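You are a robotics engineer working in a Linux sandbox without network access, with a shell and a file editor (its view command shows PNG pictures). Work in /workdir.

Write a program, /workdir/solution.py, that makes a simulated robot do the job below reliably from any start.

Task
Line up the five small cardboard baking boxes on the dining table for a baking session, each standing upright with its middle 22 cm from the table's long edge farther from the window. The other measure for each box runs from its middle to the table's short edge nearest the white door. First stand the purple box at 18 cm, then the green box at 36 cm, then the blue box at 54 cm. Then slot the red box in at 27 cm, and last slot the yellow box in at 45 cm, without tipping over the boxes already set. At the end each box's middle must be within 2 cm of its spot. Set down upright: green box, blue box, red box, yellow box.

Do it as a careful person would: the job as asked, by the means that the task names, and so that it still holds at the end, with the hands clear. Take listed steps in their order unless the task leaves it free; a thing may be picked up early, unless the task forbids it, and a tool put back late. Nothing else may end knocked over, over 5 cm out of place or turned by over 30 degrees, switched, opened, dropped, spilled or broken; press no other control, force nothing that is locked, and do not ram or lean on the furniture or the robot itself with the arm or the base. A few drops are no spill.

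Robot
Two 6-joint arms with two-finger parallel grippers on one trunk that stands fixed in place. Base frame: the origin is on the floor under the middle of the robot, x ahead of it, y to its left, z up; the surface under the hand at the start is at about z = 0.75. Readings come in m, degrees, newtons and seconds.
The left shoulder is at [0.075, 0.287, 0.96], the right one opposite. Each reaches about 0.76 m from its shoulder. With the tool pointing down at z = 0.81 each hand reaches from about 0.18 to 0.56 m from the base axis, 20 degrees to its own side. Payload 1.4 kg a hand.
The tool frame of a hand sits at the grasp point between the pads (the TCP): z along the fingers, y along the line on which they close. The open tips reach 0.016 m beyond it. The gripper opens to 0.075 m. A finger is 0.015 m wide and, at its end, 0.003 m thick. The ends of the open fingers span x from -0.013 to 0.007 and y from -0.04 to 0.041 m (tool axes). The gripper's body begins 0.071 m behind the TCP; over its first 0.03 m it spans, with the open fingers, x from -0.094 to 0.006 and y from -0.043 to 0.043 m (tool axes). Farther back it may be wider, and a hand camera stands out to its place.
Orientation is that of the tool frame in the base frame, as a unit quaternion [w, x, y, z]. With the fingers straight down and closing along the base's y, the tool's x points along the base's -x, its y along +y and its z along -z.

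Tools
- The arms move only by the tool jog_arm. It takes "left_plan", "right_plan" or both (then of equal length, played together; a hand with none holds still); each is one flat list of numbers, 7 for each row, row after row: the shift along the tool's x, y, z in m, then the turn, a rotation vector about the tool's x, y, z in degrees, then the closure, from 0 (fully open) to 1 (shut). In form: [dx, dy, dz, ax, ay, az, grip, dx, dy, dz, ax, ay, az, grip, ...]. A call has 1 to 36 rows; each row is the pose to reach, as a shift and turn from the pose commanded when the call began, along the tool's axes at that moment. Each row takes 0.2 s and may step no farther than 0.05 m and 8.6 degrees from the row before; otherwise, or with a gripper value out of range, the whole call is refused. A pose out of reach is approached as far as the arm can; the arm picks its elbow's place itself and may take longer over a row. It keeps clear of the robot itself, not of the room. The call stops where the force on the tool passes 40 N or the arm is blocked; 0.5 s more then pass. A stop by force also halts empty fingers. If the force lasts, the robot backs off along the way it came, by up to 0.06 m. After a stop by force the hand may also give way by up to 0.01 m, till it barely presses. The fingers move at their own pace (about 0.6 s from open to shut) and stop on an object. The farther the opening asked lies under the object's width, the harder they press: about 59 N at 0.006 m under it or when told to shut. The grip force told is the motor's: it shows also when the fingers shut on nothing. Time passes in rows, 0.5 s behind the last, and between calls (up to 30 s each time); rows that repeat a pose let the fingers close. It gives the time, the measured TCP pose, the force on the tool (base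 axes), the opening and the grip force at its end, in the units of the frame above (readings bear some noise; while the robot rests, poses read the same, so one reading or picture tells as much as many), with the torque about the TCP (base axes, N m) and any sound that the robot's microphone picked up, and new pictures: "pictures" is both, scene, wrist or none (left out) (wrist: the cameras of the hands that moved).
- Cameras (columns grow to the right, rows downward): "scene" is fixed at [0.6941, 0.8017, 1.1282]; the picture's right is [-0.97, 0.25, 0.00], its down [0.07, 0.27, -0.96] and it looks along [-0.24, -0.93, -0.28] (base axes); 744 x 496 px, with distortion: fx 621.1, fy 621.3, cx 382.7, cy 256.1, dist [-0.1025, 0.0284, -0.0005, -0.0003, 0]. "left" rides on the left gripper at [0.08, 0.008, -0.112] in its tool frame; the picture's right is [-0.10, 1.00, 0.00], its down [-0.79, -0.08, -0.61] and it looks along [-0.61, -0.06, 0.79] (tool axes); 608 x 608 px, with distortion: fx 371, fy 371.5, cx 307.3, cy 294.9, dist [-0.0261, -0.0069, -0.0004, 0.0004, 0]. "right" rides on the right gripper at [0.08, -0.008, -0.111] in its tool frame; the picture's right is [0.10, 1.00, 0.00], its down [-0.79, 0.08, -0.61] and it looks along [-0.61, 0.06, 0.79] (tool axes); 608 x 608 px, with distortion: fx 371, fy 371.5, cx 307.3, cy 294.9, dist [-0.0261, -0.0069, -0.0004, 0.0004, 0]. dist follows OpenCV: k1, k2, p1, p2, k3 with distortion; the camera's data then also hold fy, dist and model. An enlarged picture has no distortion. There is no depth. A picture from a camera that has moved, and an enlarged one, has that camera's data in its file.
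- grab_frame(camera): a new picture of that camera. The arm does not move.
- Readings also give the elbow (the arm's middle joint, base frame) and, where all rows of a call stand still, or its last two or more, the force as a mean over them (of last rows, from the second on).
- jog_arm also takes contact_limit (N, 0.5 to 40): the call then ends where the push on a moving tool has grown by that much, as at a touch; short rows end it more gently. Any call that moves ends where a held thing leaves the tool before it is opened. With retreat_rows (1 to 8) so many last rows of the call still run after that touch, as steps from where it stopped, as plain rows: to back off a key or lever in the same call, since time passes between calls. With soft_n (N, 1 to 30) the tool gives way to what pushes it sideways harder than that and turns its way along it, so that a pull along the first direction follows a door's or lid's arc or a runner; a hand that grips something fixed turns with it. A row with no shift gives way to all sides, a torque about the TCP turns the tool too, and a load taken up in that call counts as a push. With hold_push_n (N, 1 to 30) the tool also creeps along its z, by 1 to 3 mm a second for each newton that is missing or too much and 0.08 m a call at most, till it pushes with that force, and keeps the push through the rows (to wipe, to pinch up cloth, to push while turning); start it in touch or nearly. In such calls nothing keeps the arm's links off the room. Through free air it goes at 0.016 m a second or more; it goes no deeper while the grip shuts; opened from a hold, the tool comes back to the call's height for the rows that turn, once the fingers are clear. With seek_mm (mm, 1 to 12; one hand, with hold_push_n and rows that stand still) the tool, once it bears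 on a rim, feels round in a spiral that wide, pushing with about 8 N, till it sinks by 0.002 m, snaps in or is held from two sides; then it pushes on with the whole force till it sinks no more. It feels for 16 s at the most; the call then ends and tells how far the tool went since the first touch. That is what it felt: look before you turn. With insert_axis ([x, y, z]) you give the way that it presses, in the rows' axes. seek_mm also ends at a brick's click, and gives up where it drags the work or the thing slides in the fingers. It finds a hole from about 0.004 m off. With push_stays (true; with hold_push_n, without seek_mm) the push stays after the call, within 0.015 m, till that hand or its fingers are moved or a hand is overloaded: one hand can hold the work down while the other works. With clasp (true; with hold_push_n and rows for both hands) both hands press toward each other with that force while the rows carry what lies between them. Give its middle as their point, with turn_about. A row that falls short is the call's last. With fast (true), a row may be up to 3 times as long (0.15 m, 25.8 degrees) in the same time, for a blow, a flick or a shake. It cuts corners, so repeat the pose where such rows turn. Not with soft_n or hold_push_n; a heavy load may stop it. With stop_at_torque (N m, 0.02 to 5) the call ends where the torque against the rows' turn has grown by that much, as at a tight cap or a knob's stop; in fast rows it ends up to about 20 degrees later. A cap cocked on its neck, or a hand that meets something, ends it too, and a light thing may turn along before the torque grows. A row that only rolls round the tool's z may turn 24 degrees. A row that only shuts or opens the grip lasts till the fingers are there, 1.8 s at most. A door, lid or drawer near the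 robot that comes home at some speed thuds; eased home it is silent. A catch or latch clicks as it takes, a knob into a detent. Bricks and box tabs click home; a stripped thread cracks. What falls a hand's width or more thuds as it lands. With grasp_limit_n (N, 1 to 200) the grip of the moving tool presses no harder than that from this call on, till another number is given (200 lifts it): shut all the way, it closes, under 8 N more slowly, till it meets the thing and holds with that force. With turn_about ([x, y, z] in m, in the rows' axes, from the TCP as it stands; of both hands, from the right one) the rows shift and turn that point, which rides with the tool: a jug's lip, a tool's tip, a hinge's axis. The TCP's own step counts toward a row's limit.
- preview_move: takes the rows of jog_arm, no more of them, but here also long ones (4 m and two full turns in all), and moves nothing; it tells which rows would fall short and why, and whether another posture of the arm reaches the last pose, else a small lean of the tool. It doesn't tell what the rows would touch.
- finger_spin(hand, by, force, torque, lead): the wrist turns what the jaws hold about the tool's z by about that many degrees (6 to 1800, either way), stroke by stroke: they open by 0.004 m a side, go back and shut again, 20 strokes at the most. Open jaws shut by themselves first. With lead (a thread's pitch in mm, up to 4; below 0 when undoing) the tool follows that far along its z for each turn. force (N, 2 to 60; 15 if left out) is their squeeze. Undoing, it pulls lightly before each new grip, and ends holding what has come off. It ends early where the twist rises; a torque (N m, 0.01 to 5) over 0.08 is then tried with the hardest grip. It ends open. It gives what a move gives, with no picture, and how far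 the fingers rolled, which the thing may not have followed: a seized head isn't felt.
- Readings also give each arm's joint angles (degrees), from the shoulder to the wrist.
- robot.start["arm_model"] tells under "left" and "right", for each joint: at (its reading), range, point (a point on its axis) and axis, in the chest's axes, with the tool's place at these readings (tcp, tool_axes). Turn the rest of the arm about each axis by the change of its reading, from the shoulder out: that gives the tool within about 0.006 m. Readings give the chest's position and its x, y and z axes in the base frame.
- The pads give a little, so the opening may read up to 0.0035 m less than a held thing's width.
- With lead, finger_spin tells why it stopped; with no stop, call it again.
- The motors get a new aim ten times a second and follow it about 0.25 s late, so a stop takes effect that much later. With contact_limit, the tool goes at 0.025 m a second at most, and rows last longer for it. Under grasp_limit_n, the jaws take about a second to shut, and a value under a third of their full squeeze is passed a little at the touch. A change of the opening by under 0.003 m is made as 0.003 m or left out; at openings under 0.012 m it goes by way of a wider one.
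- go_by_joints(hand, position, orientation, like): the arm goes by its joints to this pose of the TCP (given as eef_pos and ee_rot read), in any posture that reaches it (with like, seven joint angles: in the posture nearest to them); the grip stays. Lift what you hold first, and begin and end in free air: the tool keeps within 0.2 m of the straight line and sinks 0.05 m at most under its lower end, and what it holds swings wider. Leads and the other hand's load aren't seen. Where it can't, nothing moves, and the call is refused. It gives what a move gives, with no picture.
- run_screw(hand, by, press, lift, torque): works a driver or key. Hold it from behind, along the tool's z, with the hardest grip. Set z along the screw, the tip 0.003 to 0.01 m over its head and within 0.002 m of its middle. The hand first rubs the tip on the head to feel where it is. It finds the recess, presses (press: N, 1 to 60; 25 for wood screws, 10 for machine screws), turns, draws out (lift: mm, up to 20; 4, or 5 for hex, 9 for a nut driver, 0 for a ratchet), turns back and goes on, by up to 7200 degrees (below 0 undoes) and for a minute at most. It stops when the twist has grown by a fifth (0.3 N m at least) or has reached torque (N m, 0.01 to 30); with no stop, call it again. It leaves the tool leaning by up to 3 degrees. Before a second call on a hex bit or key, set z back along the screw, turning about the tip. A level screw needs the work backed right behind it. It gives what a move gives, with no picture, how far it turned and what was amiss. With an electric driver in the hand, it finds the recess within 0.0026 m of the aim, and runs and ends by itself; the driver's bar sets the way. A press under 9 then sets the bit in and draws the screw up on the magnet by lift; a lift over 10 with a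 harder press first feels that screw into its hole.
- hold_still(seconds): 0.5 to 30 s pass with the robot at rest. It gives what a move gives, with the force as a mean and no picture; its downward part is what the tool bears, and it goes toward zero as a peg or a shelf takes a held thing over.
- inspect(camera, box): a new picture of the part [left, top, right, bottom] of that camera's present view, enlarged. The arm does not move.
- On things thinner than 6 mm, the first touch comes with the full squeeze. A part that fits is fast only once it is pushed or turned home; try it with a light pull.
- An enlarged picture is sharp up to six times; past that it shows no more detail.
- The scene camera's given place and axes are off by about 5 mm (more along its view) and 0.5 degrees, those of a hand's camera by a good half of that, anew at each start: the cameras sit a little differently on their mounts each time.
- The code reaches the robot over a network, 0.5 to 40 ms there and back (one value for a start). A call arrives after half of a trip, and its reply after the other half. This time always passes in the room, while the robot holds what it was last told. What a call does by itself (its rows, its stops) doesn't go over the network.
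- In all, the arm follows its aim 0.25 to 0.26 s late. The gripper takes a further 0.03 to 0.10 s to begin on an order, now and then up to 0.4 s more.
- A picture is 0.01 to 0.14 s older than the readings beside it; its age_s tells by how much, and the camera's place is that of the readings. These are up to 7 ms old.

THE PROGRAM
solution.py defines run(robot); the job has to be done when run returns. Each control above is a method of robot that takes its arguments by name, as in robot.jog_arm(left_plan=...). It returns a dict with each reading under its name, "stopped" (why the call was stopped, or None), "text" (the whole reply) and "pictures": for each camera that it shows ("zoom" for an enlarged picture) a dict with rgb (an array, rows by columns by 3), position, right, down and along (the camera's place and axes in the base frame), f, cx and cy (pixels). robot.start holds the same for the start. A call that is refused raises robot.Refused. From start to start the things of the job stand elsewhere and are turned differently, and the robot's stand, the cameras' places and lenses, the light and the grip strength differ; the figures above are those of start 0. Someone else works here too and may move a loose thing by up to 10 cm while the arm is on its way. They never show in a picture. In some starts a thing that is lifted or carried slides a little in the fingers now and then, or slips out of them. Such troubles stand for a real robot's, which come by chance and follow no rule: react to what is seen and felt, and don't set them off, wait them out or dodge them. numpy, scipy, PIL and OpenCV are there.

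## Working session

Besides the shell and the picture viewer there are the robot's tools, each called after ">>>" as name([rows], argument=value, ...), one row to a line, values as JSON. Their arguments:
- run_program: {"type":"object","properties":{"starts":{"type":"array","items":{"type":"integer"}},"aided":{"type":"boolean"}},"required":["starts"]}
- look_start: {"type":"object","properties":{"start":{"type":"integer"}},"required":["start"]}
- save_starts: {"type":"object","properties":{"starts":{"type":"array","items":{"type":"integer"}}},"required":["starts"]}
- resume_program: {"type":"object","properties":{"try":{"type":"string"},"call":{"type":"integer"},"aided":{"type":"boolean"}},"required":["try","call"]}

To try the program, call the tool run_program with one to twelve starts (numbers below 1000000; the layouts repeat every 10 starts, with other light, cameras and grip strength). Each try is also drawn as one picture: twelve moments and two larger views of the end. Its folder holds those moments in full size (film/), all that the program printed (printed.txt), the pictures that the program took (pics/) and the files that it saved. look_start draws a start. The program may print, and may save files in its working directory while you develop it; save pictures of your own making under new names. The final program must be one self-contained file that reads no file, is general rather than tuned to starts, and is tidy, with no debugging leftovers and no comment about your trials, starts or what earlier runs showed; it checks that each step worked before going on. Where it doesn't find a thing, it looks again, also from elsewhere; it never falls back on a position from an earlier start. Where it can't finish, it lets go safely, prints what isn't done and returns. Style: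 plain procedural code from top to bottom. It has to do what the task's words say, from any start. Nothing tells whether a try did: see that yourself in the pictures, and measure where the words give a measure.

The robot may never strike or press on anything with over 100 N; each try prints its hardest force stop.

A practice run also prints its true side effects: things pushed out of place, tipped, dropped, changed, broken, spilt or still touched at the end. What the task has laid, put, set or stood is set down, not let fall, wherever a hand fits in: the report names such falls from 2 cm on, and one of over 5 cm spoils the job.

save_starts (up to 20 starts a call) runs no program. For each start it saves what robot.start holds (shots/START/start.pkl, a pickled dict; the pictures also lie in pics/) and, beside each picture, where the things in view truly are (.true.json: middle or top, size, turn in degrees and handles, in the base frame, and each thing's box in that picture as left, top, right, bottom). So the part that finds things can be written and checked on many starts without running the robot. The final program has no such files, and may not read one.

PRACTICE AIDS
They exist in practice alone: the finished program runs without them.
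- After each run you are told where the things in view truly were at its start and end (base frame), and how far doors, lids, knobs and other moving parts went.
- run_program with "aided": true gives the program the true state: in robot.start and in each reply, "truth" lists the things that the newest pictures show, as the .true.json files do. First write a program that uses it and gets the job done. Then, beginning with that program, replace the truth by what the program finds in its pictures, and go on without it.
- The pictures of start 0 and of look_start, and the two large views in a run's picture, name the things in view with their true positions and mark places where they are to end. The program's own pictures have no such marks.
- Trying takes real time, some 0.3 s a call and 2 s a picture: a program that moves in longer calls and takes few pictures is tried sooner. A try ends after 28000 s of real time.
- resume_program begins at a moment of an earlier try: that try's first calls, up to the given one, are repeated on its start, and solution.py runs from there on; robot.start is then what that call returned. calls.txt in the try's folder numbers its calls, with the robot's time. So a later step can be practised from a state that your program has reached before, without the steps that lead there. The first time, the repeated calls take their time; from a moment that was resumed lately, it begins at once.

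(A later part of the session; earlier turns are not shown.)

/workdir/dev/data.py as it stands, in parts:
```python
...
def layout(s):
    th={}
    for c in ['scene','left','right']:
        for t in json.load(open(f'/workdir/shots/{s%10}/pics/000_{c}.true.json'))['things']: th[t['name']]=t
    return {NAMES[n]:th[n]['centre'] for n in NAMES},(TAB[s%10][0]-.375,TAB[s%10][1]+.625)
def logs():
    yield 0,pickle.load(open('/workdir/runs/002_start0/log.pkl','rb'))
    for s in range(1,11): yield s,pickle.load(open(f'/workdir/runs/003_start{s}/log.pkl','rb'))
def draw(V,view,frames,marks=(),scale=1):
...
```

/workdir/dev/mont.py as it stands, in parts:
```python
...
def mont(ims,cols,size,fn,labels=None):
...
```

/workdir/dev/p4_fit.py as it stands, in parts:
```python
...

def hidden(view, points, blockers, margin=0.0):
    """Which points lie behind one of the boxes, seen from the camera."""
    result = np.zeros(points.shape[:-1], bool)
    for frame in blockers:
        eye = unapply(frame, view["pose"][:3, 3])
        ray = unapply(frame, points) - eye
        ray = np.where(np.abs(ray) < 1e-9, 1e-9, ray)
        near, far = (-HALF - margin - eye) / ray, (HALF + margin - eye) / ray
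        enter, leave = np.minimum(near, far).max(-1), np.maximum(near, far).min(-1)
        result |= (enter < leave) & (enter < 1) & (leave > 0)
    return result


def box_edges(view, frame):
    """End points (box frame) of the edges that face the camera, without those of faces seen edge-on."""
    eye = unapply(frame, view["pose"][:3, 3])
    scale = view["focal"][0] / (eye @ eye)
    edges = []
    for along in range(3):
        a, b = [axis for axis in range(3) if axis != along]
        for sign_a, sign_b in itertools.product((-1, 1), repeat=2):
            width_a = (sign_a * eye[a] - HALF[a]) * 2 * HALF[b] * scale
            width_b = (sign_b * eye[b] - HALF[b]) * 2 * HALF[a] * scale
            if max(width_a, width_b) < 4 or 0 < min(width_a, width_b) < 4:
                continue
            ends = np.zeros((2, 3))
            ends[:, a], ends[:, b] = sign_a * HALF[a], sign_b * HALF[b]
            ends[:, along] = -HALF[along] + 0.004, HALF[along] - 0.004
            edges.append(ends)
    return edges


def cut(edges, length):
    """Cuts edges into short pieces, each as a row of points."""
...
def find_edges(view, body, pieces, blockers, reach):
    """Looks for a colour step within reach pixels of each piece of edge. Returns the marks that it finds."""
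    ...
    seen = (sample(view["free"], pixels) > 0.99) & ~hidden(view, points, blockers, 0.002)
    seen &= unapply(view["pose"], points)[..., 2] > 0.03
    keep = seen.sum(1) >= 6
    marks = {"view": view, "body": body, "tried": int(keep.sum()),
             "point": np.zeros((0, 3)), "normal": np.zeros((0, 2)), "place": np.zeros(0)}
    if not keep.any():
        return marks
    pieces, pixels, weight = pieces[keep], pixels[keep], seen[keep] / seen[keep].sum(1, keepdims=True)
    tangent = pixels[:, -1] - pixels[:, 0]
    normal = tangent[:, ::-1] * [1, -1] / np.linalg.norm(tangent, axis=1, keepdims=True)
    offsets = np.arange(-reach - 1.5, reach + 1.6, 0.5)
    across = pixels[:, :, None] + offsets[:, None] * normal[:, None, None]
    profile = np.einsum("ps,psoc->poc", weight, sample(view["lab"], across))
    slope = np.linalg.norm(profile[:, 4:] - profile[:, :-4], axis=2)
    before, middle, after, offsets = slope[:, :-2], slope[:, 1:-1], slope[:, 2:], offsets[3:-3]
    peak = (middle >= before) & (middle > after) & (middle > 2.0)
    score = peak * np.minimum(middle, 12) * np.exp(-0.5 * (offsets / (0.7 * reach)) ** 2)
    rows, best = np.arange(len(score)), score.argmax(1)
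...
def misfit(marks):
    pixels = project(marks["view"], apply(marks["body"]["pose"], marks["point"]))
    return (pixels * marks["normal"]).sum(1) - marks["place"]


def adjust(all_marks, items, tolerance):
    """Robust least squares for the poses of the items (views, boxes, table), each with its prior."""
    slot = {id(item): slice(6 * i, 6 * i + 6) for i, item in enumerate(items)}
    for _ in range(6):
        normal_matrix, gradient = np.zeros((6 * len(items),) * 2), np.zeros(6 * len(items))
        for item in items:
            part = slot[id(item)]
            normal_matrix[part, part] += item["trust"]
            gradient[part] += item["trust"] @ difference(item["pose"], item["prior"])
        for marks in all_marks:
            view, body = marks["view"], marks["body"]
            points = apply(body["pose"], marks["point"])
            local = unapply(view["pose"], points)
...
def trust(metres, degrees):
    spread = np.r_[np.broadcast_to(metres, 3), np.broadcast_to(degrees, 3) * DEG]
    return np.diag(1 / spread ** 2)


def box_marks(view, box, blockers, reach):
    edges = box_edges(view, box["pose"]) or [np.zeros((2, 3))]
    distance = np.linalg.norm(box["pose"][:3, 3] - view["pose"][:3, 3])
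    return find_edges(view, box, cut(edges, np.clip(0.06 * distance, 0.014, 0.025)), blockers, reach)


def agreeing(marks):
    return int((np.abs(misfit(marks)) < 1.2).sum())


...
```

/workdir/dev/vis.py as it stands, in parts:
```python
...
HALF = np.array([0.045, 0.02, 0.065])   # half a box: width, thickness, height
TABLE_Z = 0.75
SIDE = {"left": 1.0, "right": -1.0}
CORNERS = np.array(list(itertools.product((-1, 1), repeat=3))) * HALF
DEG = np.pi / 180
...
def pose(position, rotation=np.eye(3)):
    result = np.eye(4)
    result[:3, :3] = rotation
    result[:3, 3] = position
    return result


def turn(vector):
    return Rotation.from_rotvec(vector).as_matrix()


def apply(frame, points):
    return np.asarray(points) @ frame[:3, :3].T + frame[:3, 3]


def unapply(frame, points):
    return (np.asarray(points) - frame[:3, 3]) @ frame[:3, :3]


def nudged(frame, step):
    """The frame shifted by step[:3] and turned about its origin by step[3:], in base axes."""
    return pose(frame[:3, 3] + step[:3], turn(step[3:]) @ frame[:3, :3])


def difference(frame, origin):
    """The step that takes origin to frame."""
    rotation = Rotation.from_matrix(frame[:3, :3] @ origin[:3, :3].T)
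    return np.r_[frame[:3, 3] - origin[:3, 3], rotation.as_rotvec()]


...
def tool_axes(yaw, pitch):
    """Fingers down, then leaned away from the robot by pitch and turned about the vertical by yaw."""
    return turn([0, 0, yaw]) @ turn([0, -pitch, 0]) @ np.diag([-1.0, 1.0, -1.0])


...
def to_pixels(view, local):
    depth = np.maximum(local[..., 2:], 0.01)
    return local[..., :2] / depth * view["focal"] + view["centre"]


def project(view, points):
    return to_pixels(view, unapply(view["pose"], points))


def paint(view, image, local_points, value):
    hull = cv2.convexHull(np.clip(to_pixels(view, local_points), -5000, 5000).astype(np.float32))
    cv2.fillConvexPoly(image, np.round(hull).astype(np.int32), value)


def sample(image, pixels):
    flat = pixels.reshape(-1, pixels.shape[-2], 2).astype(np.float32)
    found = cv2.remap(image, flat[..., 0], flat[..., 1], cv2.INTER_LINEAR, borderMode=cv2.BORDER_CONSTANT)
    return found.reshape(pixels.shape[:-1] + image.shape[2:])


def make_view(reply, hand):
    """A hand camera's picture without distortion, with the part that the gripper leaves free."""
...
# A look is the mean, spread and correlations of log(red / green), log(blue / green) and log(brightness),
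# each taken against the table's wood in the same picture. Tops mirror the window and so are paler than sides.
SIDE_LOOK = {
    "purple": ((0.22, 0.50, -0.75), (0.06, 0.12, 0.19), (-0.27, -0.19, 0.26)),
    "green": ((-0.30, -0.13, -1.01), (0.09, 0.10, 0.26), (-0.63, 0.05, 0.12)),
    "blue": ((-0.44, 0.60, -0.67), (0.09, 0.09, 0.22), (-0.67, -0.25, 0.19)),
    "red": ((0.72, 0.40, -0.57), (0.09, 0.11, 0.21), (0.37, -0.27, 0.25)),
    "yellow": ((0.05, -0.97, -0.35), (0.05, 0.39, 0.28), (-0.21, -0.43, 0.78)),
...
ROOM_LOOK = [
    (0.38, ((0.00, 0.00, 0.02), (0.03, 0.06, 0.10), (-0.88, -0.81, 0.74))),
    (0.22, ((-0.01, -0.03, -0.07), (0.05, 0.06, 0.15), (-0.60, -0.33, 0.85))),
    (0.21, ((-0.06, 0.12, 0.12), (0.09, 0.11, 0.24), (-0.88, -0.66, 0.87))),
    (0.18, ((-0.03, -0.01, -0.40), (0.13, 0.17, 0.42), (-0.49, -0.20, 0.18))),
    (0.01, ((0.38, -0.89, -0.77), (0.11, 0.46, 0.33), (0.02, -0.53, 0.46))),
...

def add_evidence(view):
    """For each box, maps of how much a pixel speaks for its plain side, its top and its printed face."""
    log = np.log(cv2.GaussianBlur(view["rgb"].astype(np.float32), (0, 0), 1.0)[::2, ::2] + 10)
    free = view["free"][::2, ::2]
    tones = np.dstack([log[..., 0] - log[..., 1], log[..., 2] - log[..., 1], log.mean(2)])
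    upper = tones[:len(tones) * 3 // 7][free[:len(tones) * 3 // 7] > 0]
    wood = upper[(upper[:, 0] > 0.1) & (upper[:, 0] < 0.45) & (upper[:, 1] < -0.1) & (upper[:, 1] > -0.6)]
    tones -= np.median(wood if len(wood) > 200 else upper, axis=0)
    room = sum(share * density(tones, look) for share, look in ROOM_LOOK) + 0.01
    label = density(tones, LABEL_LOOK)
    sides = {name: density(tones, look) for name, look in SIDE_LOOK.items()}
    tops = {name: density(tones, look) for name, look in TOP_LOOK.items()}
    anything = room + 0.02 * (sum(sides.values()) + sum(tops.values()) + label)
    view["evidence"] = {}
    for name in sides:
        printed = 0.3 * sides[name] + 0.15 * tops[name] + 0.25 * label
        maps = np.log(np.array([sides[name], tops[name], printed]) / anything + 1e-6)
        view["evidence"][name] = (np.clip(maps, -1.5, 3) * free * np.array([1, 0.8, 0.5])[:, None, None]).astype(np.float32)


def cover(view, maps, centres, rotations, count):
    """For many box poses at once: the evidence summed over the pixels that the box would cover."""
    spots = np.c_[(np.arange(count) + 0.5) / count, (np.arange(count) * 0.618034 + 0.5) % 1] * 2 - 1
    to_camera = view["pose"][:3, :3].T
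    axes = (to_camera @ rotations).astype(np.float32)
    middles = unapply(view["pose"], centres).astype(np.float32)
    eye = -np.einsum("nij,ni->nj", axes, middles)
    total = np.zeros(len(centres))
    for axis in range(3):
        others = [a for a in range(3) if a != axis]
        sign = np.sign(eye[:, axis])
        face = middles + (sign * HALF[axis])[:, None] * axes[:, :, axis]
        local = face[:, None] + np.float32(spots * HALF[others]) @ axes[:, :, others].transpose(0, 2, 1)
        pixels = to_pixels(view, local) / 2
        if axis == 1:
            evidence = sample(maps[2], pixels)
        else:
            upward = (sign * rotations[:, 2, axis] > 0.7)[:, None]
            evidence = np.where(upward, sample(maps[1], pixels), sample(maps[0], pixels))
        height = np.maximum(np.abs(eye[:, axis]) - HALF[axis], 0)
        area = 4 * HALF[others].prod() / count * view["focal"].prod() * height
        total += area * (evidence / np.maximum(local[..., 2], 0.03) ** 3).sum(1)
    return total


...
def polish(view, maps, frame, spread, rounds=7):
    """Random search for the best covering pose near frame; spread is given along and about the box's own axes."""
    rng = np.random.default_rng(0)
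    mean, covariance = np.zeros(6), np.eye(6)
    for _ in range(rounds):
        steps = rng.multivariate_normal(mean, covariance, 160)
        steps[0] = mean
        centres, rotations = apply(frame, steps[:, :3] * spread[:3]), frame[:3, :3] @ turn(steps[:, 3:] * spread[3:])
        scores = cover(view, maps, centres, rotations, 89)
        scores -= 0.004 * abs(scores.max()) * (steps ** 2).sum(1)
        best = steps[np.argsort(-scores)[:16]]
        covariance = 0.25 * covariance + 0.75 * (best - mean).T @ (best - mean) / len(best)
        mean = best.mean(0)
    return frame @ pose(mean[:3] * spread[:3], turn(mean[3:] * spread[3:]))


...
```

View /workdir/dev/m1.png

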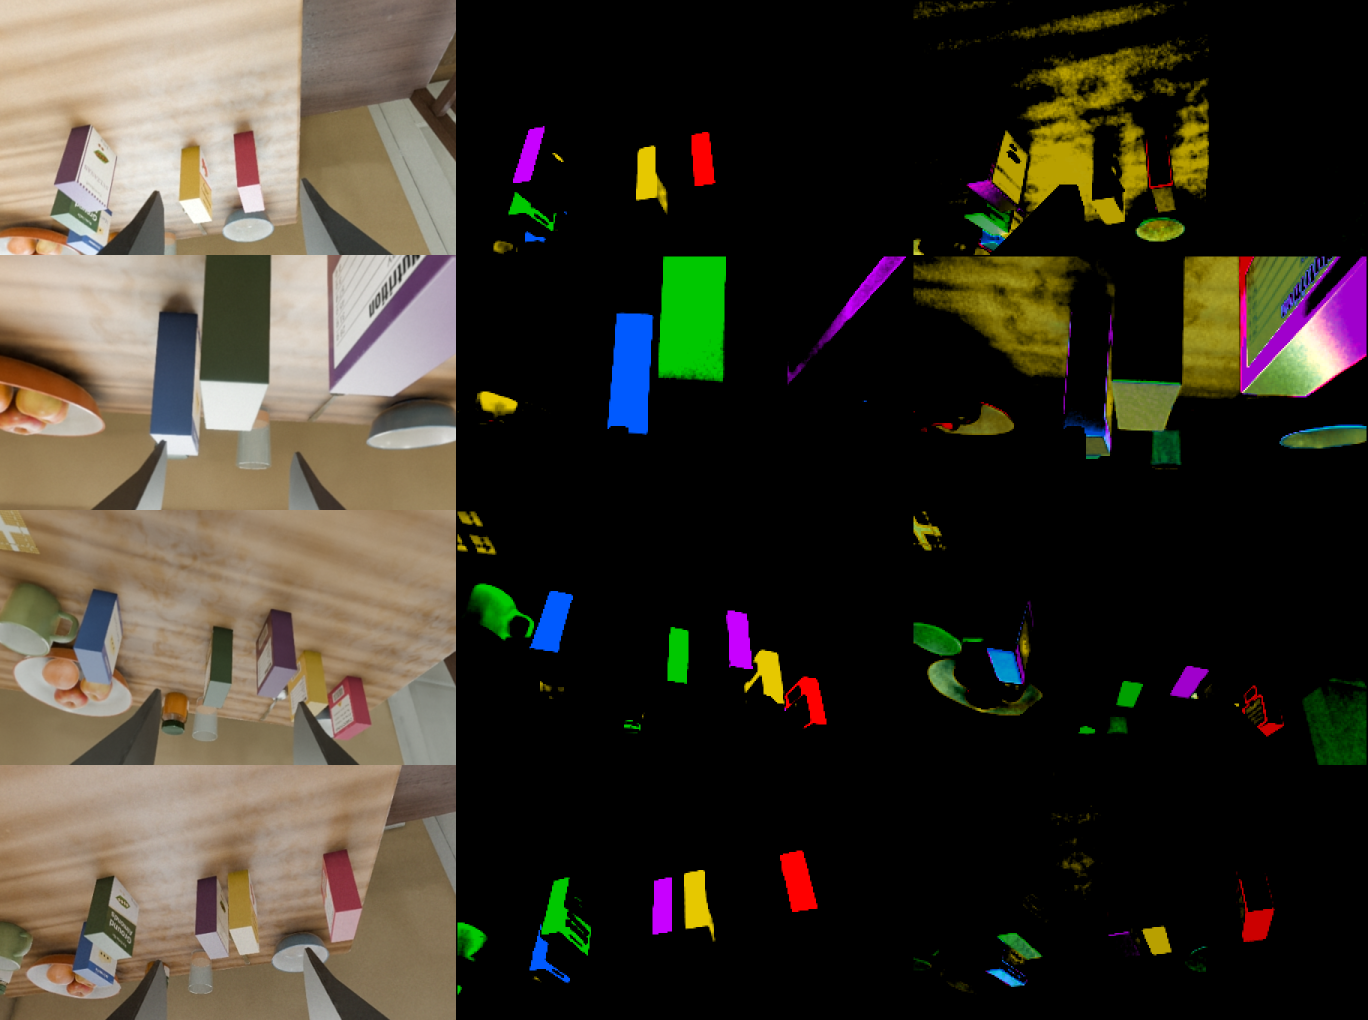

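```bash
cd /workdir/dev; python3 cols.py | head -1; python3 - <<'EOF'
import re
s=open('mkcol.py').read()
s=re.sub(r"t\+='TOP_LOOK.*\n","",s); s=re.sub(r"x=np.concatenate\(\[S\[k\].*\n","",s); s=re.sub(r"t\+='LABEL_LOOK.*\n","",s)
s=s.replace(" Tops mirror the window and so are paler than sides."," Only the boxes' upright sides are told by colour,\n# since their tops mirror the window.").replace("1.3))","1.35))")
open('mkcol.py','w').write(s)
EOF
python3 mkcol.py
cat > p3b_find.py <<'EOF'


def density(tones, look):
    mean, spread, (ab, ac, bc) = look
    covariance = np.array([[1, ab, ac], [ab, 1, bc], [ac, bc, 1]]) * np.outer(spread, spread)
    whiten = np.linalg.inv(np.linalg.cholesky(covariance))
    distance = (((tones - np.float32(mean)) @ np.float32(whiten.T)) ** 2).sum(-1)
    return np.float32(np.linalg.det(whiten) / (2 * np.pi) ** 1.5) * np.exp(-0.5 * np.minimum(distance, 80))


def add_evidence(view):
    """For each box, two half-size maps: how much a pixel speaks for its plain side, and for its other faces."""
    log = np.log(cv2.GaussianBlur(view["rgb"].astype(np.float32), (0, 0), 1.0)[::2, ::2] + 10)
    free = view["free"][::2, ::2]
    tones = np.dstack([log[..., 0] - log[..., 1], log[..., 2] - log[..., 1], log.mean(2)])
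    rows = len(tones) * 3 // 7
    upper = tones[:rows][free[:rows] > 0]
    wood = upper[(upper[:, 0] > 0.1) & (upper[:, 0] < 0.45) & (upper[:, 1] < -0.1) & (upper[:, 1] > -0.6)]
    tones -= np.median(wood if len(wood) > 200 else upper, axis=0)
    room = sum(share * density(tones, look) for share, look in ROOM_LOOK) + 0.01
    view["evidence"] = {}
    for name, look in SIDE_LOOK.items():
        side = np.clip(np.log(density(tones, look) / room + 1e-6), -1.5, 3)
        other = 0.5 * np.maximum(side, 0) - 0.5 * room / (room + 15)
        view["evidence"][name] = (np.array([side, other]) * free).astype(np.float32)


def cover(view, maps, centres, rotations, count):
    """For many box poses at once: the evidence summed over the pixels that the box would cover."""
    spots = np.c_[(np.arange(count) + 0.5) / count, (np.arange(count) * 0.618034 + 0.5) % 1] * 2 - 1
    axes = (view["pose"][:3, :3].T @ rotations).astype(np.float32)
    middles = unapply(view["pose"], centres).astype(np.float32)
    eye = -np.einsum("nij,ni->nj", axes, middles)
    total = np.zeros(len(centres))
    for axis in range(3):
        others = [a for a in range(3) if a != axis]
        sign = np.sign(eye[:, axis])
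        face = middles + (sign * HALF[axis])[:, None] * axes[:, :, axis]
        local = face[:, None] + np.float32(spots * HALF[others]) @ axes[:, :, others].transpose(0, 2, 1)
        pixels = to_pixels(view, local) / 2
        plain = (axis != 1) & (sign * rotations[:, 2, axis] < 0.7)
        evidence = np.where(plain[:, None], sample(maps[0], pixels), sample(maps[1], pixels))
        height = np.maximum(np.abs(eye[:, axis]) - HALF[axis], 0)
        area = 4 * HALF[others].prod() / count * view["focal"].prod() * height
        total += area * (evidence / np.maximum(local[..., 2], 0.03) ** 3).sum(1)
    return total


def unblocked(view, name, blockers):
    """The evidence maps of a box, without the evidence against it where other boxes stand in the picture."""
    shown = np.ones(view["free"].shape, np.uint8)
    for frame in blockers:
        local = unapply(view["pose"], apply(frame, CORNERS))
        if local[:, 2].min() > 0.02:
            paint(view, shown, local, 0)
    maps = view["evidence"][name]
    return np.where((shown[::2, ::2] > 0) | (maps > 0), maps, 0).astype(np.float32)


def polish(view, maps, frame, spread):
    """Random search for the best covering pose near frame; spread is given along and about the box's own axes."""
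    rng = np.random.default_rng(0)
    mean, covariance = np.zeros(6), np.eye(6)
    for _ in range(7):
        steps = rng.multivariate_normal(mean, covariance, 120)
        steps[0] = mean
        centres, rotations = apply(frame, steps[:, :3] * spread[:3]), frame[:3, :3] @ turn(steps[:, 3:] * spread[3:])
        scores = cover(view, maps, centres, rotations, 89)
        scores -= 0.01 * abs(scores.max()) * (steps ** 2).sum(1)
        best = steps[np.argsort(-scores)[:14]]
        covariance = 0.25 * covariance + 0.75 * (best - mean).T @ (best - mean) / len(best)
        mean = best.mean(0)
    return frame @ pose(mean[:3] * spread[:3], turn(mean[3:] * spread[3:]))


def sweep(view, maps, rest):
    """The most promising poses, anywhere on the table, of a box that rests on it with the given rotation."""
    height = np.abs(rest[2]) @ HALF
    centres = np.array([[x, y, TABLE_Z + height] for x in np.arange(0.15, 0.9, 0.01) for y in np.arange(-0.6, 0.5, 0.01)])
    near_colour = cv2.dilate(cv2.erode(maps[0], np.ones((2, 2), np.uint8)), np.ones((21, 21), np.uint8))
    column = centres[:, None] + np.array([[0, 0, -1], [0, 0, 0], [0, 0, 1]]) * height
    seen = (unapply(view["pose"], centres)[:, 2] > 0.02) & (sample(near_colour, project(view, column) / 2).max(1) > 2)
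    centres = centres[seen]
    if not len(centres):
        return []
    rotations = turn(np.outer(np.arange(-90, 90, 15) * DEG, [0, 0, 1])) @ rest
    scores = np.array([cover(view, maps, centres, np.repeat(each[None], len(centres), 0), 21) for each in rotations])
    guesses = []
    for _ in range(3):
        top = scores.max()
        if top < 400:
            break
        distance = np.linalg.norm(centres - centres[scores.max(0).argmax()], axis=1)
        for rotation, row in zip(rotations, scores * (distance < 0.09)):
            if row.max() > 0.6 * top:
                guesses.append(pose(centres[row.argmax()], rotation))
        scores[:, distance < 0.09] = 0
    return guesses
EOF
python3 - <<'EOF'
s=open('p4_fit.py').read()
i=s.index('def agreeing')
s=s[:i]+'''def agreement(marks):
    """How many of the pieces of edge were found where the model puts them."""
    return float(np.exp(-0.5 * (misfit(marks) / 1.1) ** 4).sum())


def convincing(marks, share=0.7):
    return agreement(marks) >= max(8, share * marks["tried"])


def lock_on(view, name, guess, spread, blockers):
    """Fits one box to one picture, first by colour and then by edges. Returns its marks, or None."""
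    eye = view["pose"][:2, 3]
    nearer = [frame for frame in blockers if np.linalg.norm(frame[:2, 3] - eye) < np.linalg.norm(guess[:2, 3] - eye) + 0.02]
    maps = unblocked(view, name, nearer)
    own_axes = np.kron(np.eye(2), guess[:3, :3])
    box = {"pose": polish(view, maps, guess, spread), "prior": guess,
           "trust": own_axes @ trust(spread[:3], spread[3:] / DEG) @ own_axes.T}
    for reach, tolerance in ((8, 4), (6, 3), (4, 1.5), (3, 1)):
        adjust([box_marks(view, box, blockers, reach)], [box], tolerance, 3)
    marks = box_marks(view, box, blockers, 3)
    marks["colour"] = cover(view, maps, box["pose"][None, :3, 3], box["pose"][None, :3, :3], 89)[0]
    return marks if convincing(marks) and marks["colour"] > 400 else None


def best_lock(view, name, guesses, spread, blockers):
    found = [marks for marks in (lock_on(view, name, guess, spread, blockers) for guess in guesses) if marks]
    return max(found, key=lambda marks: (2 * agreement(marks) - marks["tried"]) * marks["colour"] ** 0.5, default=None)


def table_marks(view, table, blockers, reach):
    """Marks on the table's near long edge and left short edge, taken only where the camera is over the top."""
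    eye = unapply(table["pose"], view["pose"][:3, 3])
    edges = []
    if eye[0] > 0.015:
        edges.append(np.array([[0, -0.03, 0], [0, -0.66, 0]]))
    if eye[1] < -0.015:
        edges.append(np.array([[0.03, 0, 0], [0.66, 0, 0]]))
    pieces = cut(edges or [np.zeros((2, 3))], 0.035) + [ROUNDING, -ROUNDING, -ROUNDING]
    return find_edges(view, table, pieces, blockers if edges else [pose(view["pose"][:3, 3])], reach)


def table_line(view, outward, start, span, blockers):
    """Walks outward over the table top from start to its first straight rim. Returns (clarity, point, direction)."""
    distances = np.arange(0, 0.4, 0.002)
    results = []
    for angle in np.arange(-16, 16.1, 1.0) * DEG:
        way = turn([0, 0, angle]) @ outward
        points = start + distances[:, None, None] * way + np.linspace(-span, span, 60)[:, None] * np.cross([0, 0, 1], way)
        pixels = project(view, points)
        seen = (sample(view["free"], pixels) > 0.99) & ~hidden(view, points, blockers, 0.012)
        seen &= unapply(view["pose"], points)[..., 2] > 0.05
        light = sample(view["lab"], pixels)[..., 0]
        both = seen[:-4] & seen[4:]
        drop = (np.clip(light[:-4] - light[4:], -15, 15) * both).sum(1) / np.maximum(both.sum(1), 15)
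        results.append((drop, way))
    drops = np.array([drop for drop, _ in results])
    first = np.argmax(drops.max(0) > 0.7 * drops.max())
    which, where = np.unravel_index(drops[:, first:first + 6].argmax(), drops[:, first:first + 6].shape)
    way = results[which][1]
    return drops[which, first + where], start + distances[first + where + 2] * way, way
'''
s=s.replace("def adjust(all_marks, items, tolerance):","def adjust(all_marks, items, tolerance, rounds=6):").replace("for _ in range(6):\n        normal_matrix","for _ in range(rounds):\n        normal_matrix")
s=s.replace("""    tangent = pixels[:, -1] - pixels[:, 0]
    normal = tangent[:, ::-1] * [1, -1] / np.linalg.norm(tangent, axis=1, keepdims=True)""","""    tangent = pixels[:, -1] - pixels[:, 0]
    normal = tangent[:, ::-1] * [1, -1] / (np.linalg.norm(tangent, axis=1, keepdims=True) + 1e-9)""")
open('p4_fit.py','w').write(s)
s=open('p1_geom.py').read()
s=s.replace("SIDE = {","ROUNDING = 0.002                        # the table's rounded rim shows this far inside and below its sharp edge\nSIDE = {")
open('p1_geom.py','w').write(s)
EOF
cat > p5_world.py <<'EOF'


# ---------------------------------------------------------------- keeping track of the table and the boxes

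ORDER = ["purple", "green", "blue", "red", "yellow"]
FROM_SHORT_EDGE = {"purple": 0.18, "green": 0.36, "blue": 0.54, "red": 0.27, "yellow": 0.45}
FROM_LONG_EDGE = 0.22
FREE = trust([0.2, 0.2, 0.0003], [0.05, 0.05, 60])          # rests on the table, anywhere
SETTLED = trust([0.0015, 0.0015, 0.0003], [0.05, 0.05, 0.7])
LOOSE_SPREAD = np.r_[0.012, 0.010, 0.008, np.array([2.5, 2.5, 6]) * DEG]
TIGHT_SPREAD = np.r_[0.008, 0.008, 0.003, np.array([0.8, 0.8, 4]) * DEG]


def new_world():
    """boxes: name -> pose. offset: hand -> the step from the pose that it reads to where it is seen to be."""
    return {"boxes": {}, "table": None, "offset": {}}


def placed_view(world, reply, hand):
    """A view whose camera stands where the readings and the hand's known offset put it."""
    view = make_view(reply, hand)
    add_evidence(view)
    known = hand in world["offset"]
    view["pose"] = view["prior"] = nudged(view["tool"], world["offset"].get(hand, np.zeros(6))) @ view["mount"]
    view["trust"] = trust(0.004, 0.8) if known else trust(0.006, 2.5)
    return view


def note_offset(world, view):
    world["offset"][view["hand"]] = difference(view["pose"] @ np.linalg.inv(view["mount"]), view["tool"])


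def on_table(frame):
    """The nearest pose in which the box rests flat on the table."""
    axis = np.abs(frame[2, :3]).argmax()
    up = frame[:3, axis] * np.sign(frame[2, axis])
    return pose([frame[0, 3], frame[1, 3], TABLE_Z + HALF[axis]], turn(np.cross(up, [0, 0, 1])) @ frame[:3, :3])


def others(frames, name):
    return [frame for key, frame in frames.items() if key != name]


def refit(views, bodies, table, seen_in, extra_blockers=()):
    """Measures the edges anew and adjusts cameras, boxes and table together. Returns the last marks by view and name."""
    items = views + list(bodies.values()) + ([table] if table else [])
    for reach, tolerance in ((4, 1.5), (3, 1), (2.5, 0.8)):
        frames = {name: body["pose"] for name, body in bodies.items()}
        marks = {(i, name): box_marks(views[i], bodies[name], others(frames, name) + list(extra_blockers), reach)
                 for i, name in seen_in}
        if table:
            blockers = list(frames.values()) + list(extra_blockers)
            marks.update({(i, "table"): table_marks(view, table, blockers, 1.5 * reach) for i, view in enumerate(views)})
        adjust(list(marks.values()), items, tolerance, 4)
    return marks


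def find_corner(views, blockers):
    """The pose of the table's near left corner, from the views that show its two rims best."""
    lines = []
    for outward, start, span in (([-1.0, 0, 0], [0.42, 0.0, TABLE_Z], 0.3), ([0, 1.0, 0], [0.45, 0.15, TABLE_Z], 0.22)):
        found = [(view, table_line(view, np.array(outward), np.array(start), span, blockers)) for view in views]
        found = [line for view, line in found if (line[1] - view["pose"][:3, 3]) @ line[2] > 0.015]
        lines.append(max(found, key=lambda line: line[0], default=(0, None, None)))
    (clear_long, on_long, out_long), (clear_short, on_short, out_short) = lines
    if min(clear_long, clear_short) < 6 or abs(out_long @ out_short) > 0.07:
        return None
    corner = np.linalg.solve([out_long[:2], out_short[:2]], [out_long[:2] @ on_long[:2], out_short[:2] @ on_short[:2]])
    inward = np.cross(out_short, [0, 0, 1]) - out_long
    return pose([corner[0], corner[1], TABLE_Z], turn([0, 0, np.arctan2(inward[1], inward[0])]))


def map_scene(world, views):
    """Builds the map anew from several views. Returns False if the table's edges were not found."""
    frames, locks = {}, {}
    for i, view in enumerate(views):
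        for name in ORDER:
            marks = best_lock(view, name, sweep(view, view["evidence"][name], np.eye(3)), LOOSE_SPREAD, [])
            if marks:
                locks[i, name] = marks
    for name in ORDER:
        mine = [marks for (_, key), marks in locks.items() if key == name]
        if mine:
            frames[name] = on_table(max(mine, key=lambda marks: 2 * agreement(marks) - marks["tried"])["body"]["pose"])
    bodies = {name: {"pose": frame, "prior": frame, "trust": FREE} for name, frame in frames.items()}
    locks = {key: dict(marks, body=bodies[key[1]]) for key, marks in locks.items() if alike(marks["body"]["pose"], frames[key[1]], 0.06, 12)}
    for tolerance in (30, 10, 4, 1.5):
        adjust(list(locks.values()), views + list(bodies.values()), tolerance, 4)
    marks = refit(views, bodies, None, [(i, name) for i in range(len(views)) for name in bodies])
    seen_in = [key for key in marks if convincing(marks[key])]
    corner = find_corner(views, [body["pose"] for body in bodies.values()])
    if corner is None:
        return False
    table = {"pose": corner, "prior": corner, "trust": FREE}
    for reach in (12, 8):
        blockers = [body["pose"] for body in bodies.values()]
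        adjust([table_marks(view, table, blockers, reach) for view in views], [table], reach / 2)
    marks = refit(views, bodies, table, seen_in)
    world["boxes"] = {name: bodies[name]["pose"] for _, name in seen_in}
    world["table"] = table["pose"]
    world["dbg"] = marks
    for view in views:
        note_offset(world, view)
    return True


def alike(a, b, metres, degrees):
    """Whether two poses of a box agree; a box turned end for end counts as the same."""
    same_axes = np.abs(np.diag(a[:3, :3].T @ b[:3, :3])).min() > np.cos(degrees * DEG)
    return same_axes and np.linalg.norm(a[:3, 3] - b[:3, 3]) < metres
EOF
cat > mk.sh <<'EOF'
cd /workdir/dev; cat p1_geom.py p2_view.py p3a_col.py p3b_find.py p4_fit.py p5_world.py > vis.py
EOF
sh mk.sh
cat > t2.py <<'EOF'
import vis as V, numpy as np, pickle, time
from data import *; from mont import *
ims=[];lb=[]
for s,L in logs():
    if s==0: continue
    L=dict(L); lay,tab=layout(s); W=V.new_world(); t=time.time()
    views=[V.placed_view(W,L[t],h) for t,h in (('A','right'),('A','left'),('B','right'),('C','left'))]
    ok=V.map_scene(W,views)
    if not ok: print(s,'FAIL'); continue
    T=W['table']
    print(s,'%.1fs'%(time.time()-t),'corner',np.round((T[:2,3]-tab)*1000),'%.1f'%(np.arctan2(T[1,0],T[0,0])/V.DEG),
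      *[(np.round((V.unapply(T,W['boxes'][k][:3,3])[:2]-(np.array(lay[k][:2])-tab))*1000).astype(int).tolist() if k in W['boxes'] else k+' MISSING') for k in V.ORDER],
      [f"{V.agreement(m):.0f}/{m['tried']}" for k,m in W['dbg'].items() if k[1]=='table'],len(W['dbg'])-4)
    if s in(2,10):
        for v in views: ims.append(draw(V,v,[],W['dbg'].values())[:400])
mont(ims,4,(420,276),'m1.png')
EOF
python3 t2.py
```

```text
153 178
SIDE_LOOK = {
    "purple": ((0.22, 0.50, -0.77), (0.06, 0.12, 0.19), (-0.39, -0.28, 0.32)),
    "green": ((-0.29, -0.13, -1.03), (0.11, 0.11, 0.27), (-0.68, -0.03, 0.17)),
    "blue": ((-0.44, 0.60, -0.66), (0.10, 0.09, 0.23), (-0.68, -0.24, 0.13)),
    "red": ((0.74, 0.40, -0.58), (0.09, 0.10, 0.24), (0.15, -0.42, 0.32)),
    "yellow": ((0.06, -1.02, -0.39), (0.06, 0.44, 0.29), (-0.29, -0.48, 0.82)),
}
ROOM_LOOK = [
    (0.37, ((0.00, 0.00, 0.03), (0.03, 0.06, 0.10), (-0.88, -0.80, 0.75))),
    (0.25, ((-0.01, -0.04, -0.08), (0.04, 0.05, 0.14), (-0.54, -0.29, 0.84))),
    (0.23, ((-0.06, 0.11, 0.11), (0.09, 0.12, 0.26), (-0.87, -0.67, 0.88))),
    (0.14, ((-0.02, -0.02, -0.48), (0.13, 0.17, 0.37), (-0.48, -0.19, 0.15))),
    (0.01, ((0.37, -0.91, -0.76), (0.12, 0.45, 0.34), (-0.12, -0.67, 0.48))),
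]

1 7.7s corner [-0.  6.] -0.1 [3, -2] [3, -3] [3, -4] [2, 2] [2, -2] ['5/5', '14/14', '14/21', '14/18'] 17
2 7.0s corner [26.  2.] -0.0 [-24, -2] [-25, -3] [-26, -3] [-25, -2] [-25, -2] ['8/8', '11/11', '20/21', '18/18'] 14
3 7.1s corner [-0.  4.] 0.3 [0, -3] [0, -5] [-1, -5] [-1, -1] [0, -2] ['3/3', '10/10', '16/18', '15/15'] 16
4 7.6s corner [-3. -0.] 0.8 [0, -2] [1, -4] [0, -4] [0, -1] [0, -1] ['2/2', '12/12', '15/17', '18/18'] 17
5 8.0s corner [4. 4.] -0.6 [0, -3] [1, -3] [0, -4] [0, -1] [1, -2] ['4/4', '10/10', '15/18', '20/20'] 15
6 7.6s corner [4. 3.] 0.1 [0, -2] [0, -3] [-1, -3] [0, -1] [0, -2] ['4/5', '13/13', '16/21', '14/14'] 18
7 7.7s corner [7. 4.] 0.2 [1, -1] [1, -3] [2, -3] [1, 0] [1, -1] ['3/3', '8/8', '18/19', '12/12'] 19
8 7.4s corner [10.  4.] -0.8 [2, -3] [3, -2] [4, -4] [2, -1] [2, -1] ['6/6', '12/12', '15/18', '14/14'] 17
9 6.5s corner [-2. -2.] 0.9 [0, -2] green MISSING [1, -4] [0, -1] [0, -2] ['7/8', '11/11', '21/21', '19/19'] 13
10 7.4s corner [-2.  3.] 0.6 [2, -3] [2, -3] [3, -4] [2, -1] [2, -2] ['5/5', '10/10', '16/18', '14/14'] 15
```

View /workdir/dev/m1.png

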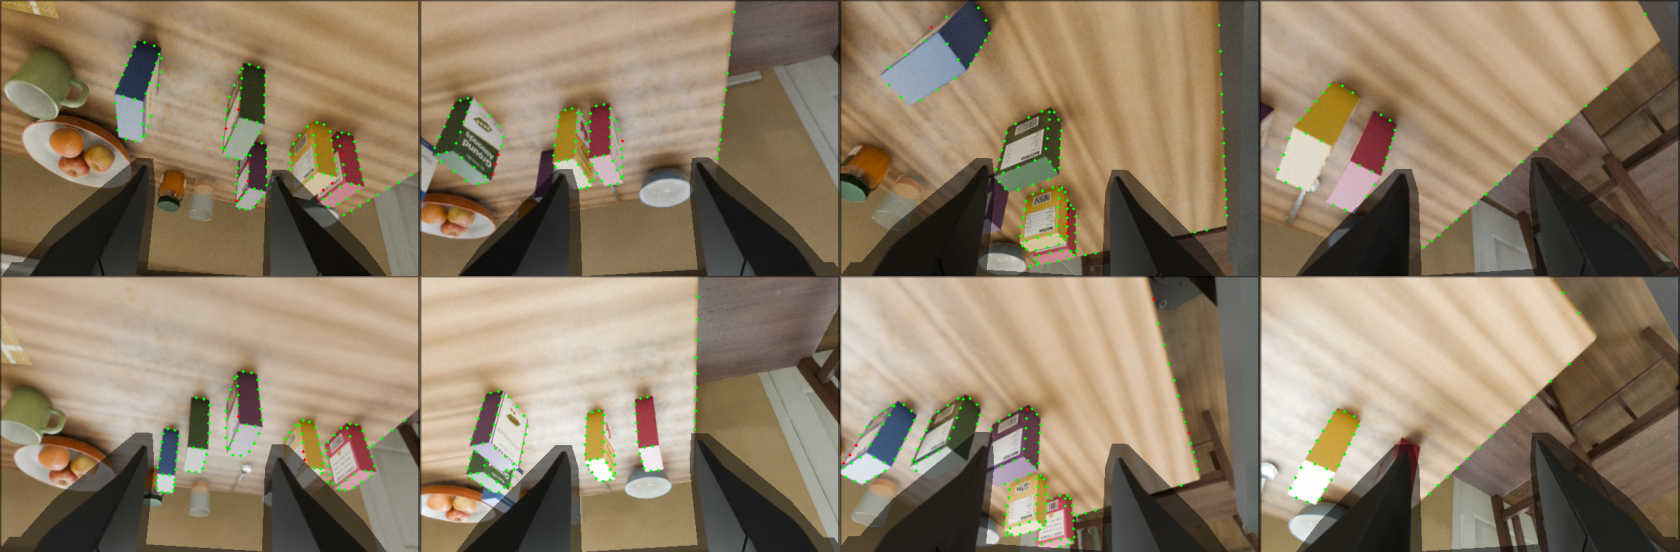

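```bash
cd /workdir/dev; cat > tri.py <<'EOF'
import pickle, numpy as np, cv2
def ray(s,uv):
    p=pickle.load(open(f'../shots/{s}/start.pkl','rb'))['pictures']['scene']
    K=np.array([[p['f'],0,p['cx']],[0,p['fy'],p['cy']],[0,0,1]])
    x=cv2.undistortPoints(np.array([[uv]],float),K,p['dist'])[0,0]
    d=x[0]*p['right']+x[1]*p['down']+p['along']; return p['position'],d/np.linalg.norm(d)
def tri(obs):
    A=np.zeros((3,3));b=np.zeros(3)
    for s,uv in obs:
        o,d=ray(s,uv); M=np.eye(3)-np.outer(d,d); A+=M; b+=M@o
    return np.linalg.solve(A,b).round(3)
print('left top',tri([(3,(536,370)),(9,(580,394)),(6,(408,372)),(4,(622,323))]))
print('left bottom',tri([(3,(534,414)),(9,(576,425)),(6,(410,413)),(4,(620,358))]))
print('right top',tri([(0,(481,207)),(9,(482,200)),(3,(492,210)),(1,(423,210)),(6,(536,208))]))
EOF
python3 tri.py
```

```text
left top [0.166 0.433 0.86 ]
left bottom [0.163 0.432 0.799]
right top [ 0.17  -0.425  0.858]
```

>>> look_start(start=12)

```text
time: 0.0
left_eef_pos: [0.3103, 0.1212, 0.9522]
left_ee_rot: [0.001, 0.001, 1.0, -0.006]
left_contact_force: [-0.1, 0.8, 0.9]
left_moment: [-0.01, 0.0, -0.01]
left_grip_width: 0.075
left_grip_force: 0.0
left_joint angles: [31.1, 15.7, 0.0, 93.0, 70.9, 89.5, 30.9]
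left_elbow: [0.1379, 0.253, 1.214]
right_eef_pos: [0.3551, -0.1724, 0.9519]
right_ee_rot: [0.001, 0.0, 1.0, 0.004]
right_contact_force: [0.6, -0.2, -0.5]
right_moment: [0.01, -0.03, 0.0]
right_grip_width: 0.075
right_grip_force: 0.0
right_joint angles: [20.5, 19.8, 0.0, 87.6, 72.3, 89.7, 20.5]
right_elbow: [0.163, -0.2621, 1.2079]
chest position: [0.0001, -0.0001, 0.9599]
chest axes: [[1.0, 0.0, 0.0], [0.0, 1.0, 0.0], [0.0, 0.0, 1.0]]
pictures: runs/004_start12/pics/000_scene.png, runs/004_start12/pics/000_right.png, runs/004_start12/pics/000_left.png
```

View /workdir/runs/004_start12/pics/000_scene.png

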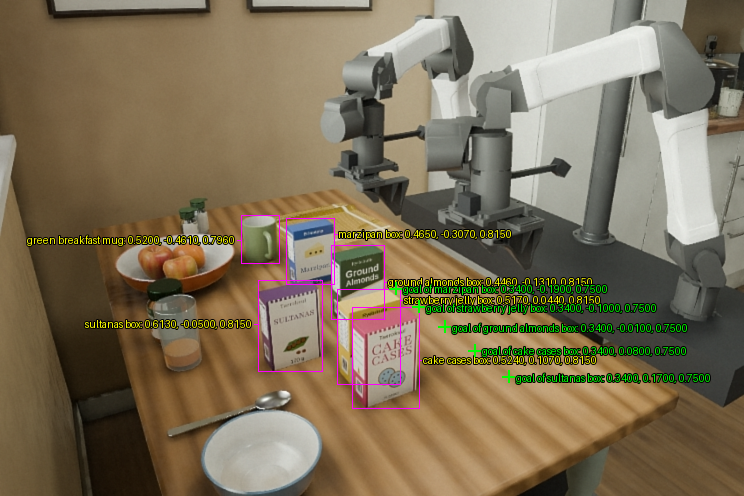

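```bash
cd /workdir/dev; python3 - <<'EOF'
s=open('p4_fit.py').read()
a=s.index('def hidden'); b=s.index('def box_edges')
s=s[:a]+'''def hidden(view, points, blockers, margin=0.0):
    """Which points lie behind one of the boxes or the robot's platform, seen from the camera."""
    result = np.zeros(points.shape[:-1], bool)
    for frame, half in [(frame, HALF + margin) for frame in blockers] + [(pose(PLATFORM), PLATFORM_HALF + 0.007)]:
        eye = unapply(frame, view["pose"][:3, 3])
        ray = unapply(frame, points) - eye
        ray = np.where(np.abs(ray) < 1e-9, 1e-9, ray)
        near, far = (-half - eye) / ray, (half - eye) / ray
        enter, leave = np.minimum(near, far).max(-1), np.maximum(near, far).min(-1)
        result |= (enter < leave) & (enter < 1) & (leave > 0)
    return result


'''+s[b:]
open('p4_fit.py','w').write(s)
s=open('p1_geom.py').read()
s=s.replace("SIDE = {","PLATFORM = np.array([0.015, 0.0, 0.83])  # the slab that carries the arms; it may overhang the table's edge\nPLATFORM_HALF = np.array([0.15, 0.43, 0.03])\nSIDE = {")
open('p1_geom.py','w').write(s)
EOF
sh mk.sh
cat > views.py <<'EOF'
import vis as V, numpy as np, itertools
from data import *; from kin import ik
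L=dict(dict(logs())[2])
for h in ('right','left'):
    v=V.make_view(L['A'],h); res=[]; s=V.SIDE[h]
    zone=np.array([[[x,y,z] for x in np.arange(.35,.66,.06) for y in np.arange(-.3,.26,.07) for z in(.77,.88)]])
    for x,y,z,yaw,p in itertools.product(np.arange(.25,.56,.05),np.arange(0.0,.71,.07)*s,(.96,1.0,1.04,1.08),range(-130,131,15),(0,10,20,30)):
        R=V.tool_axes(yaw*V.DEG,p*V.DEG); q=ik(h,[x,y,z],R)[0]
        if q[-1]>.5 or q[3]>85 or abs(q[5])>112 or q[2]>150: continue
        v['pose']=V.pose([x,y,z],R)@v['mount']
        if v['pose'][0,3]<.245: continue
        def vis(P): return ((V.sample(v['free'],V.project(v,P))>.99)&~V.hidden(v,P,[])&(V.unapply(v['pose'],P)[...,2]>.05))
        e=[vis(np.array([[[xe,yy,.75] for yy in np.arange(-.8,.3,.02)]])).sum()*2 for xe in(.08,.12,.22)]
        res.append((min(e[1],30)*vis(zone).mean(),e,round(vis(zone).mean(),2),np.round([x,y,z,yaw,p],2).tolist(),np.round(q[[3,5]]).tolist()))
    res.sort(key=lambda a:-a[0])
    for r in res[:5]: print(h,*[np.array(k).tolist() for k in r[1:]])
    for r in [r for r in res if r[1][0]>=14][:4]: print(h,'deep',*[np.array(k).tolist() for k in r[1:]])
L=dict(dict(logs())[9]); v=V.placed_view(V.new_world(),L['A'],'right')
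for g in V.sweep(v,v['evidence']['green'],np.eye(3)):
    m=V.lock_on(v,'green',g,V.LOOSE_SPREAD,[]); print(g[:2,3].round(2),round(np.arctan2(g[1,0],g[0,0])/V.DEG),m and (m['body']['pose'][:3,3].round(3),round(V.agreement(m)),m['tried'],round(m['colour'])))
EOF
python3 views.py
```

```text
right [0, 28, 36] 0.69 [0.45, -0.28, 0.96, 95.0, 30.0] [83.0, 100.0]
right [0, 28, 28] 0.62 [0.45, -0.21, 0.96, 95.0, 30.0] [77.0, 88.0]
right [0, 28, 30] 0.55 [0.45, -0.14, 0.96, 95.0, 30.0] [72.0, 77.0]
right [0, 28, 44] 0.54 [0.45, -0.21, 0.96, 110.0, 20.0] [84.0, 100.0]
right [0, 42, 56] 0.48 [0.4, -0.21, 0.96, 110.0, 30.0] [82.0, 104.0]
right deep [14, 26, 36] 0.3 [0.35, -0.21, 1.0, -70.0, 10.0] [81.0, -84.0]
right deep [18, 20, 38] 0.36 [0.35, -0.14, 1.0, -70.0, 10.0] [84.0, -97.0]
right deep [18, 24, 48] 0.28 [0.35, -0.21, 1.0, -70.0, 20.0] [82.0, -90.0]
right deep [16, 24, 48] 0.26 [0.35, -0.21, 1.0, -70.0, 30.0] [84.0, -97.0]
left [0, 34, 34] 0.79 [0.5, 0.21, 0.96, -85.0, 30.0] [77.0, 77.0]
left [0, 34, 36] 0.78 [0.45, 0.21, 0.96, -85.0, 30.0] [69.0, 77.0]
left [0, 32, 34] 0.78 [0.45, 0.28, 0.96, -85.0, 30.0] [76.0, 89.0]
left [0, 32, 34] 0.78 [0.5, 0.28, 0.96, -85.0, 30.0] [83.0, 88.0]
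left [0, 34, 42] 0.77 [0.45, 0.35, 0.96, -85.0, 30.0] [84.0, 100.0]
left deep [14, 42, 52] 0.74 [0.5, 0.21, 0.96, -70.0, 30.0] [65.0, 60.0]
left deep [14, 66, 88] 0.73 [0.45, 0.21, 0.96, -100.0, 30.0] [81.0, 94.0]
left deep [16, 30, 52] 0.7 [0.55, 0.21, 0.96, -70.0, 30.0] [76.0, 61.0]
left deep [16, 36, 52] 0.69 [0.5, 0.14, 0.96, -70.0, 30.0] [61.0, 51.0]
[ 0.55 -0.19] -45 None
[ 0.56 -0.19] -30 None
[ 0.56 -0.18] -15 None
[ 0.56 -0.16] 0 None
[ 0.56 -0.15] 15 None
[ 0.57 -0.14] 30 None
[ 0.53 -0.14] 45 None
[ 0.55 -0.13] 60 None
[ 0.51 -0.48] -90 None
[ 0.49 -0.47] -75 None
[ 0.5  -0.47] -60 None
[ 0.51 -0.46] -45 None
[ 0.52 -0.46] -30 None
[ 0.52 -0.46] -15 None
[ 0.52 -0.45] 0 None
[ 0.52 -0.44] 15 None
[ 0.53 -0.45] 30 None
[ 0.55 -0.47] 45 None
[ 0.51 -0.44] 60 None
[ 0.51 -0.49] 75 None
[ 0.56 -0.52] -90 None
[ 0.56 -0.52] -75 None
[ 0.57 -0.51] -60 None
[ 0.52 -0.53] 45 None
[ 0.57 -0.51] 60 None
[ 0.56 -0.52] 75 None
```

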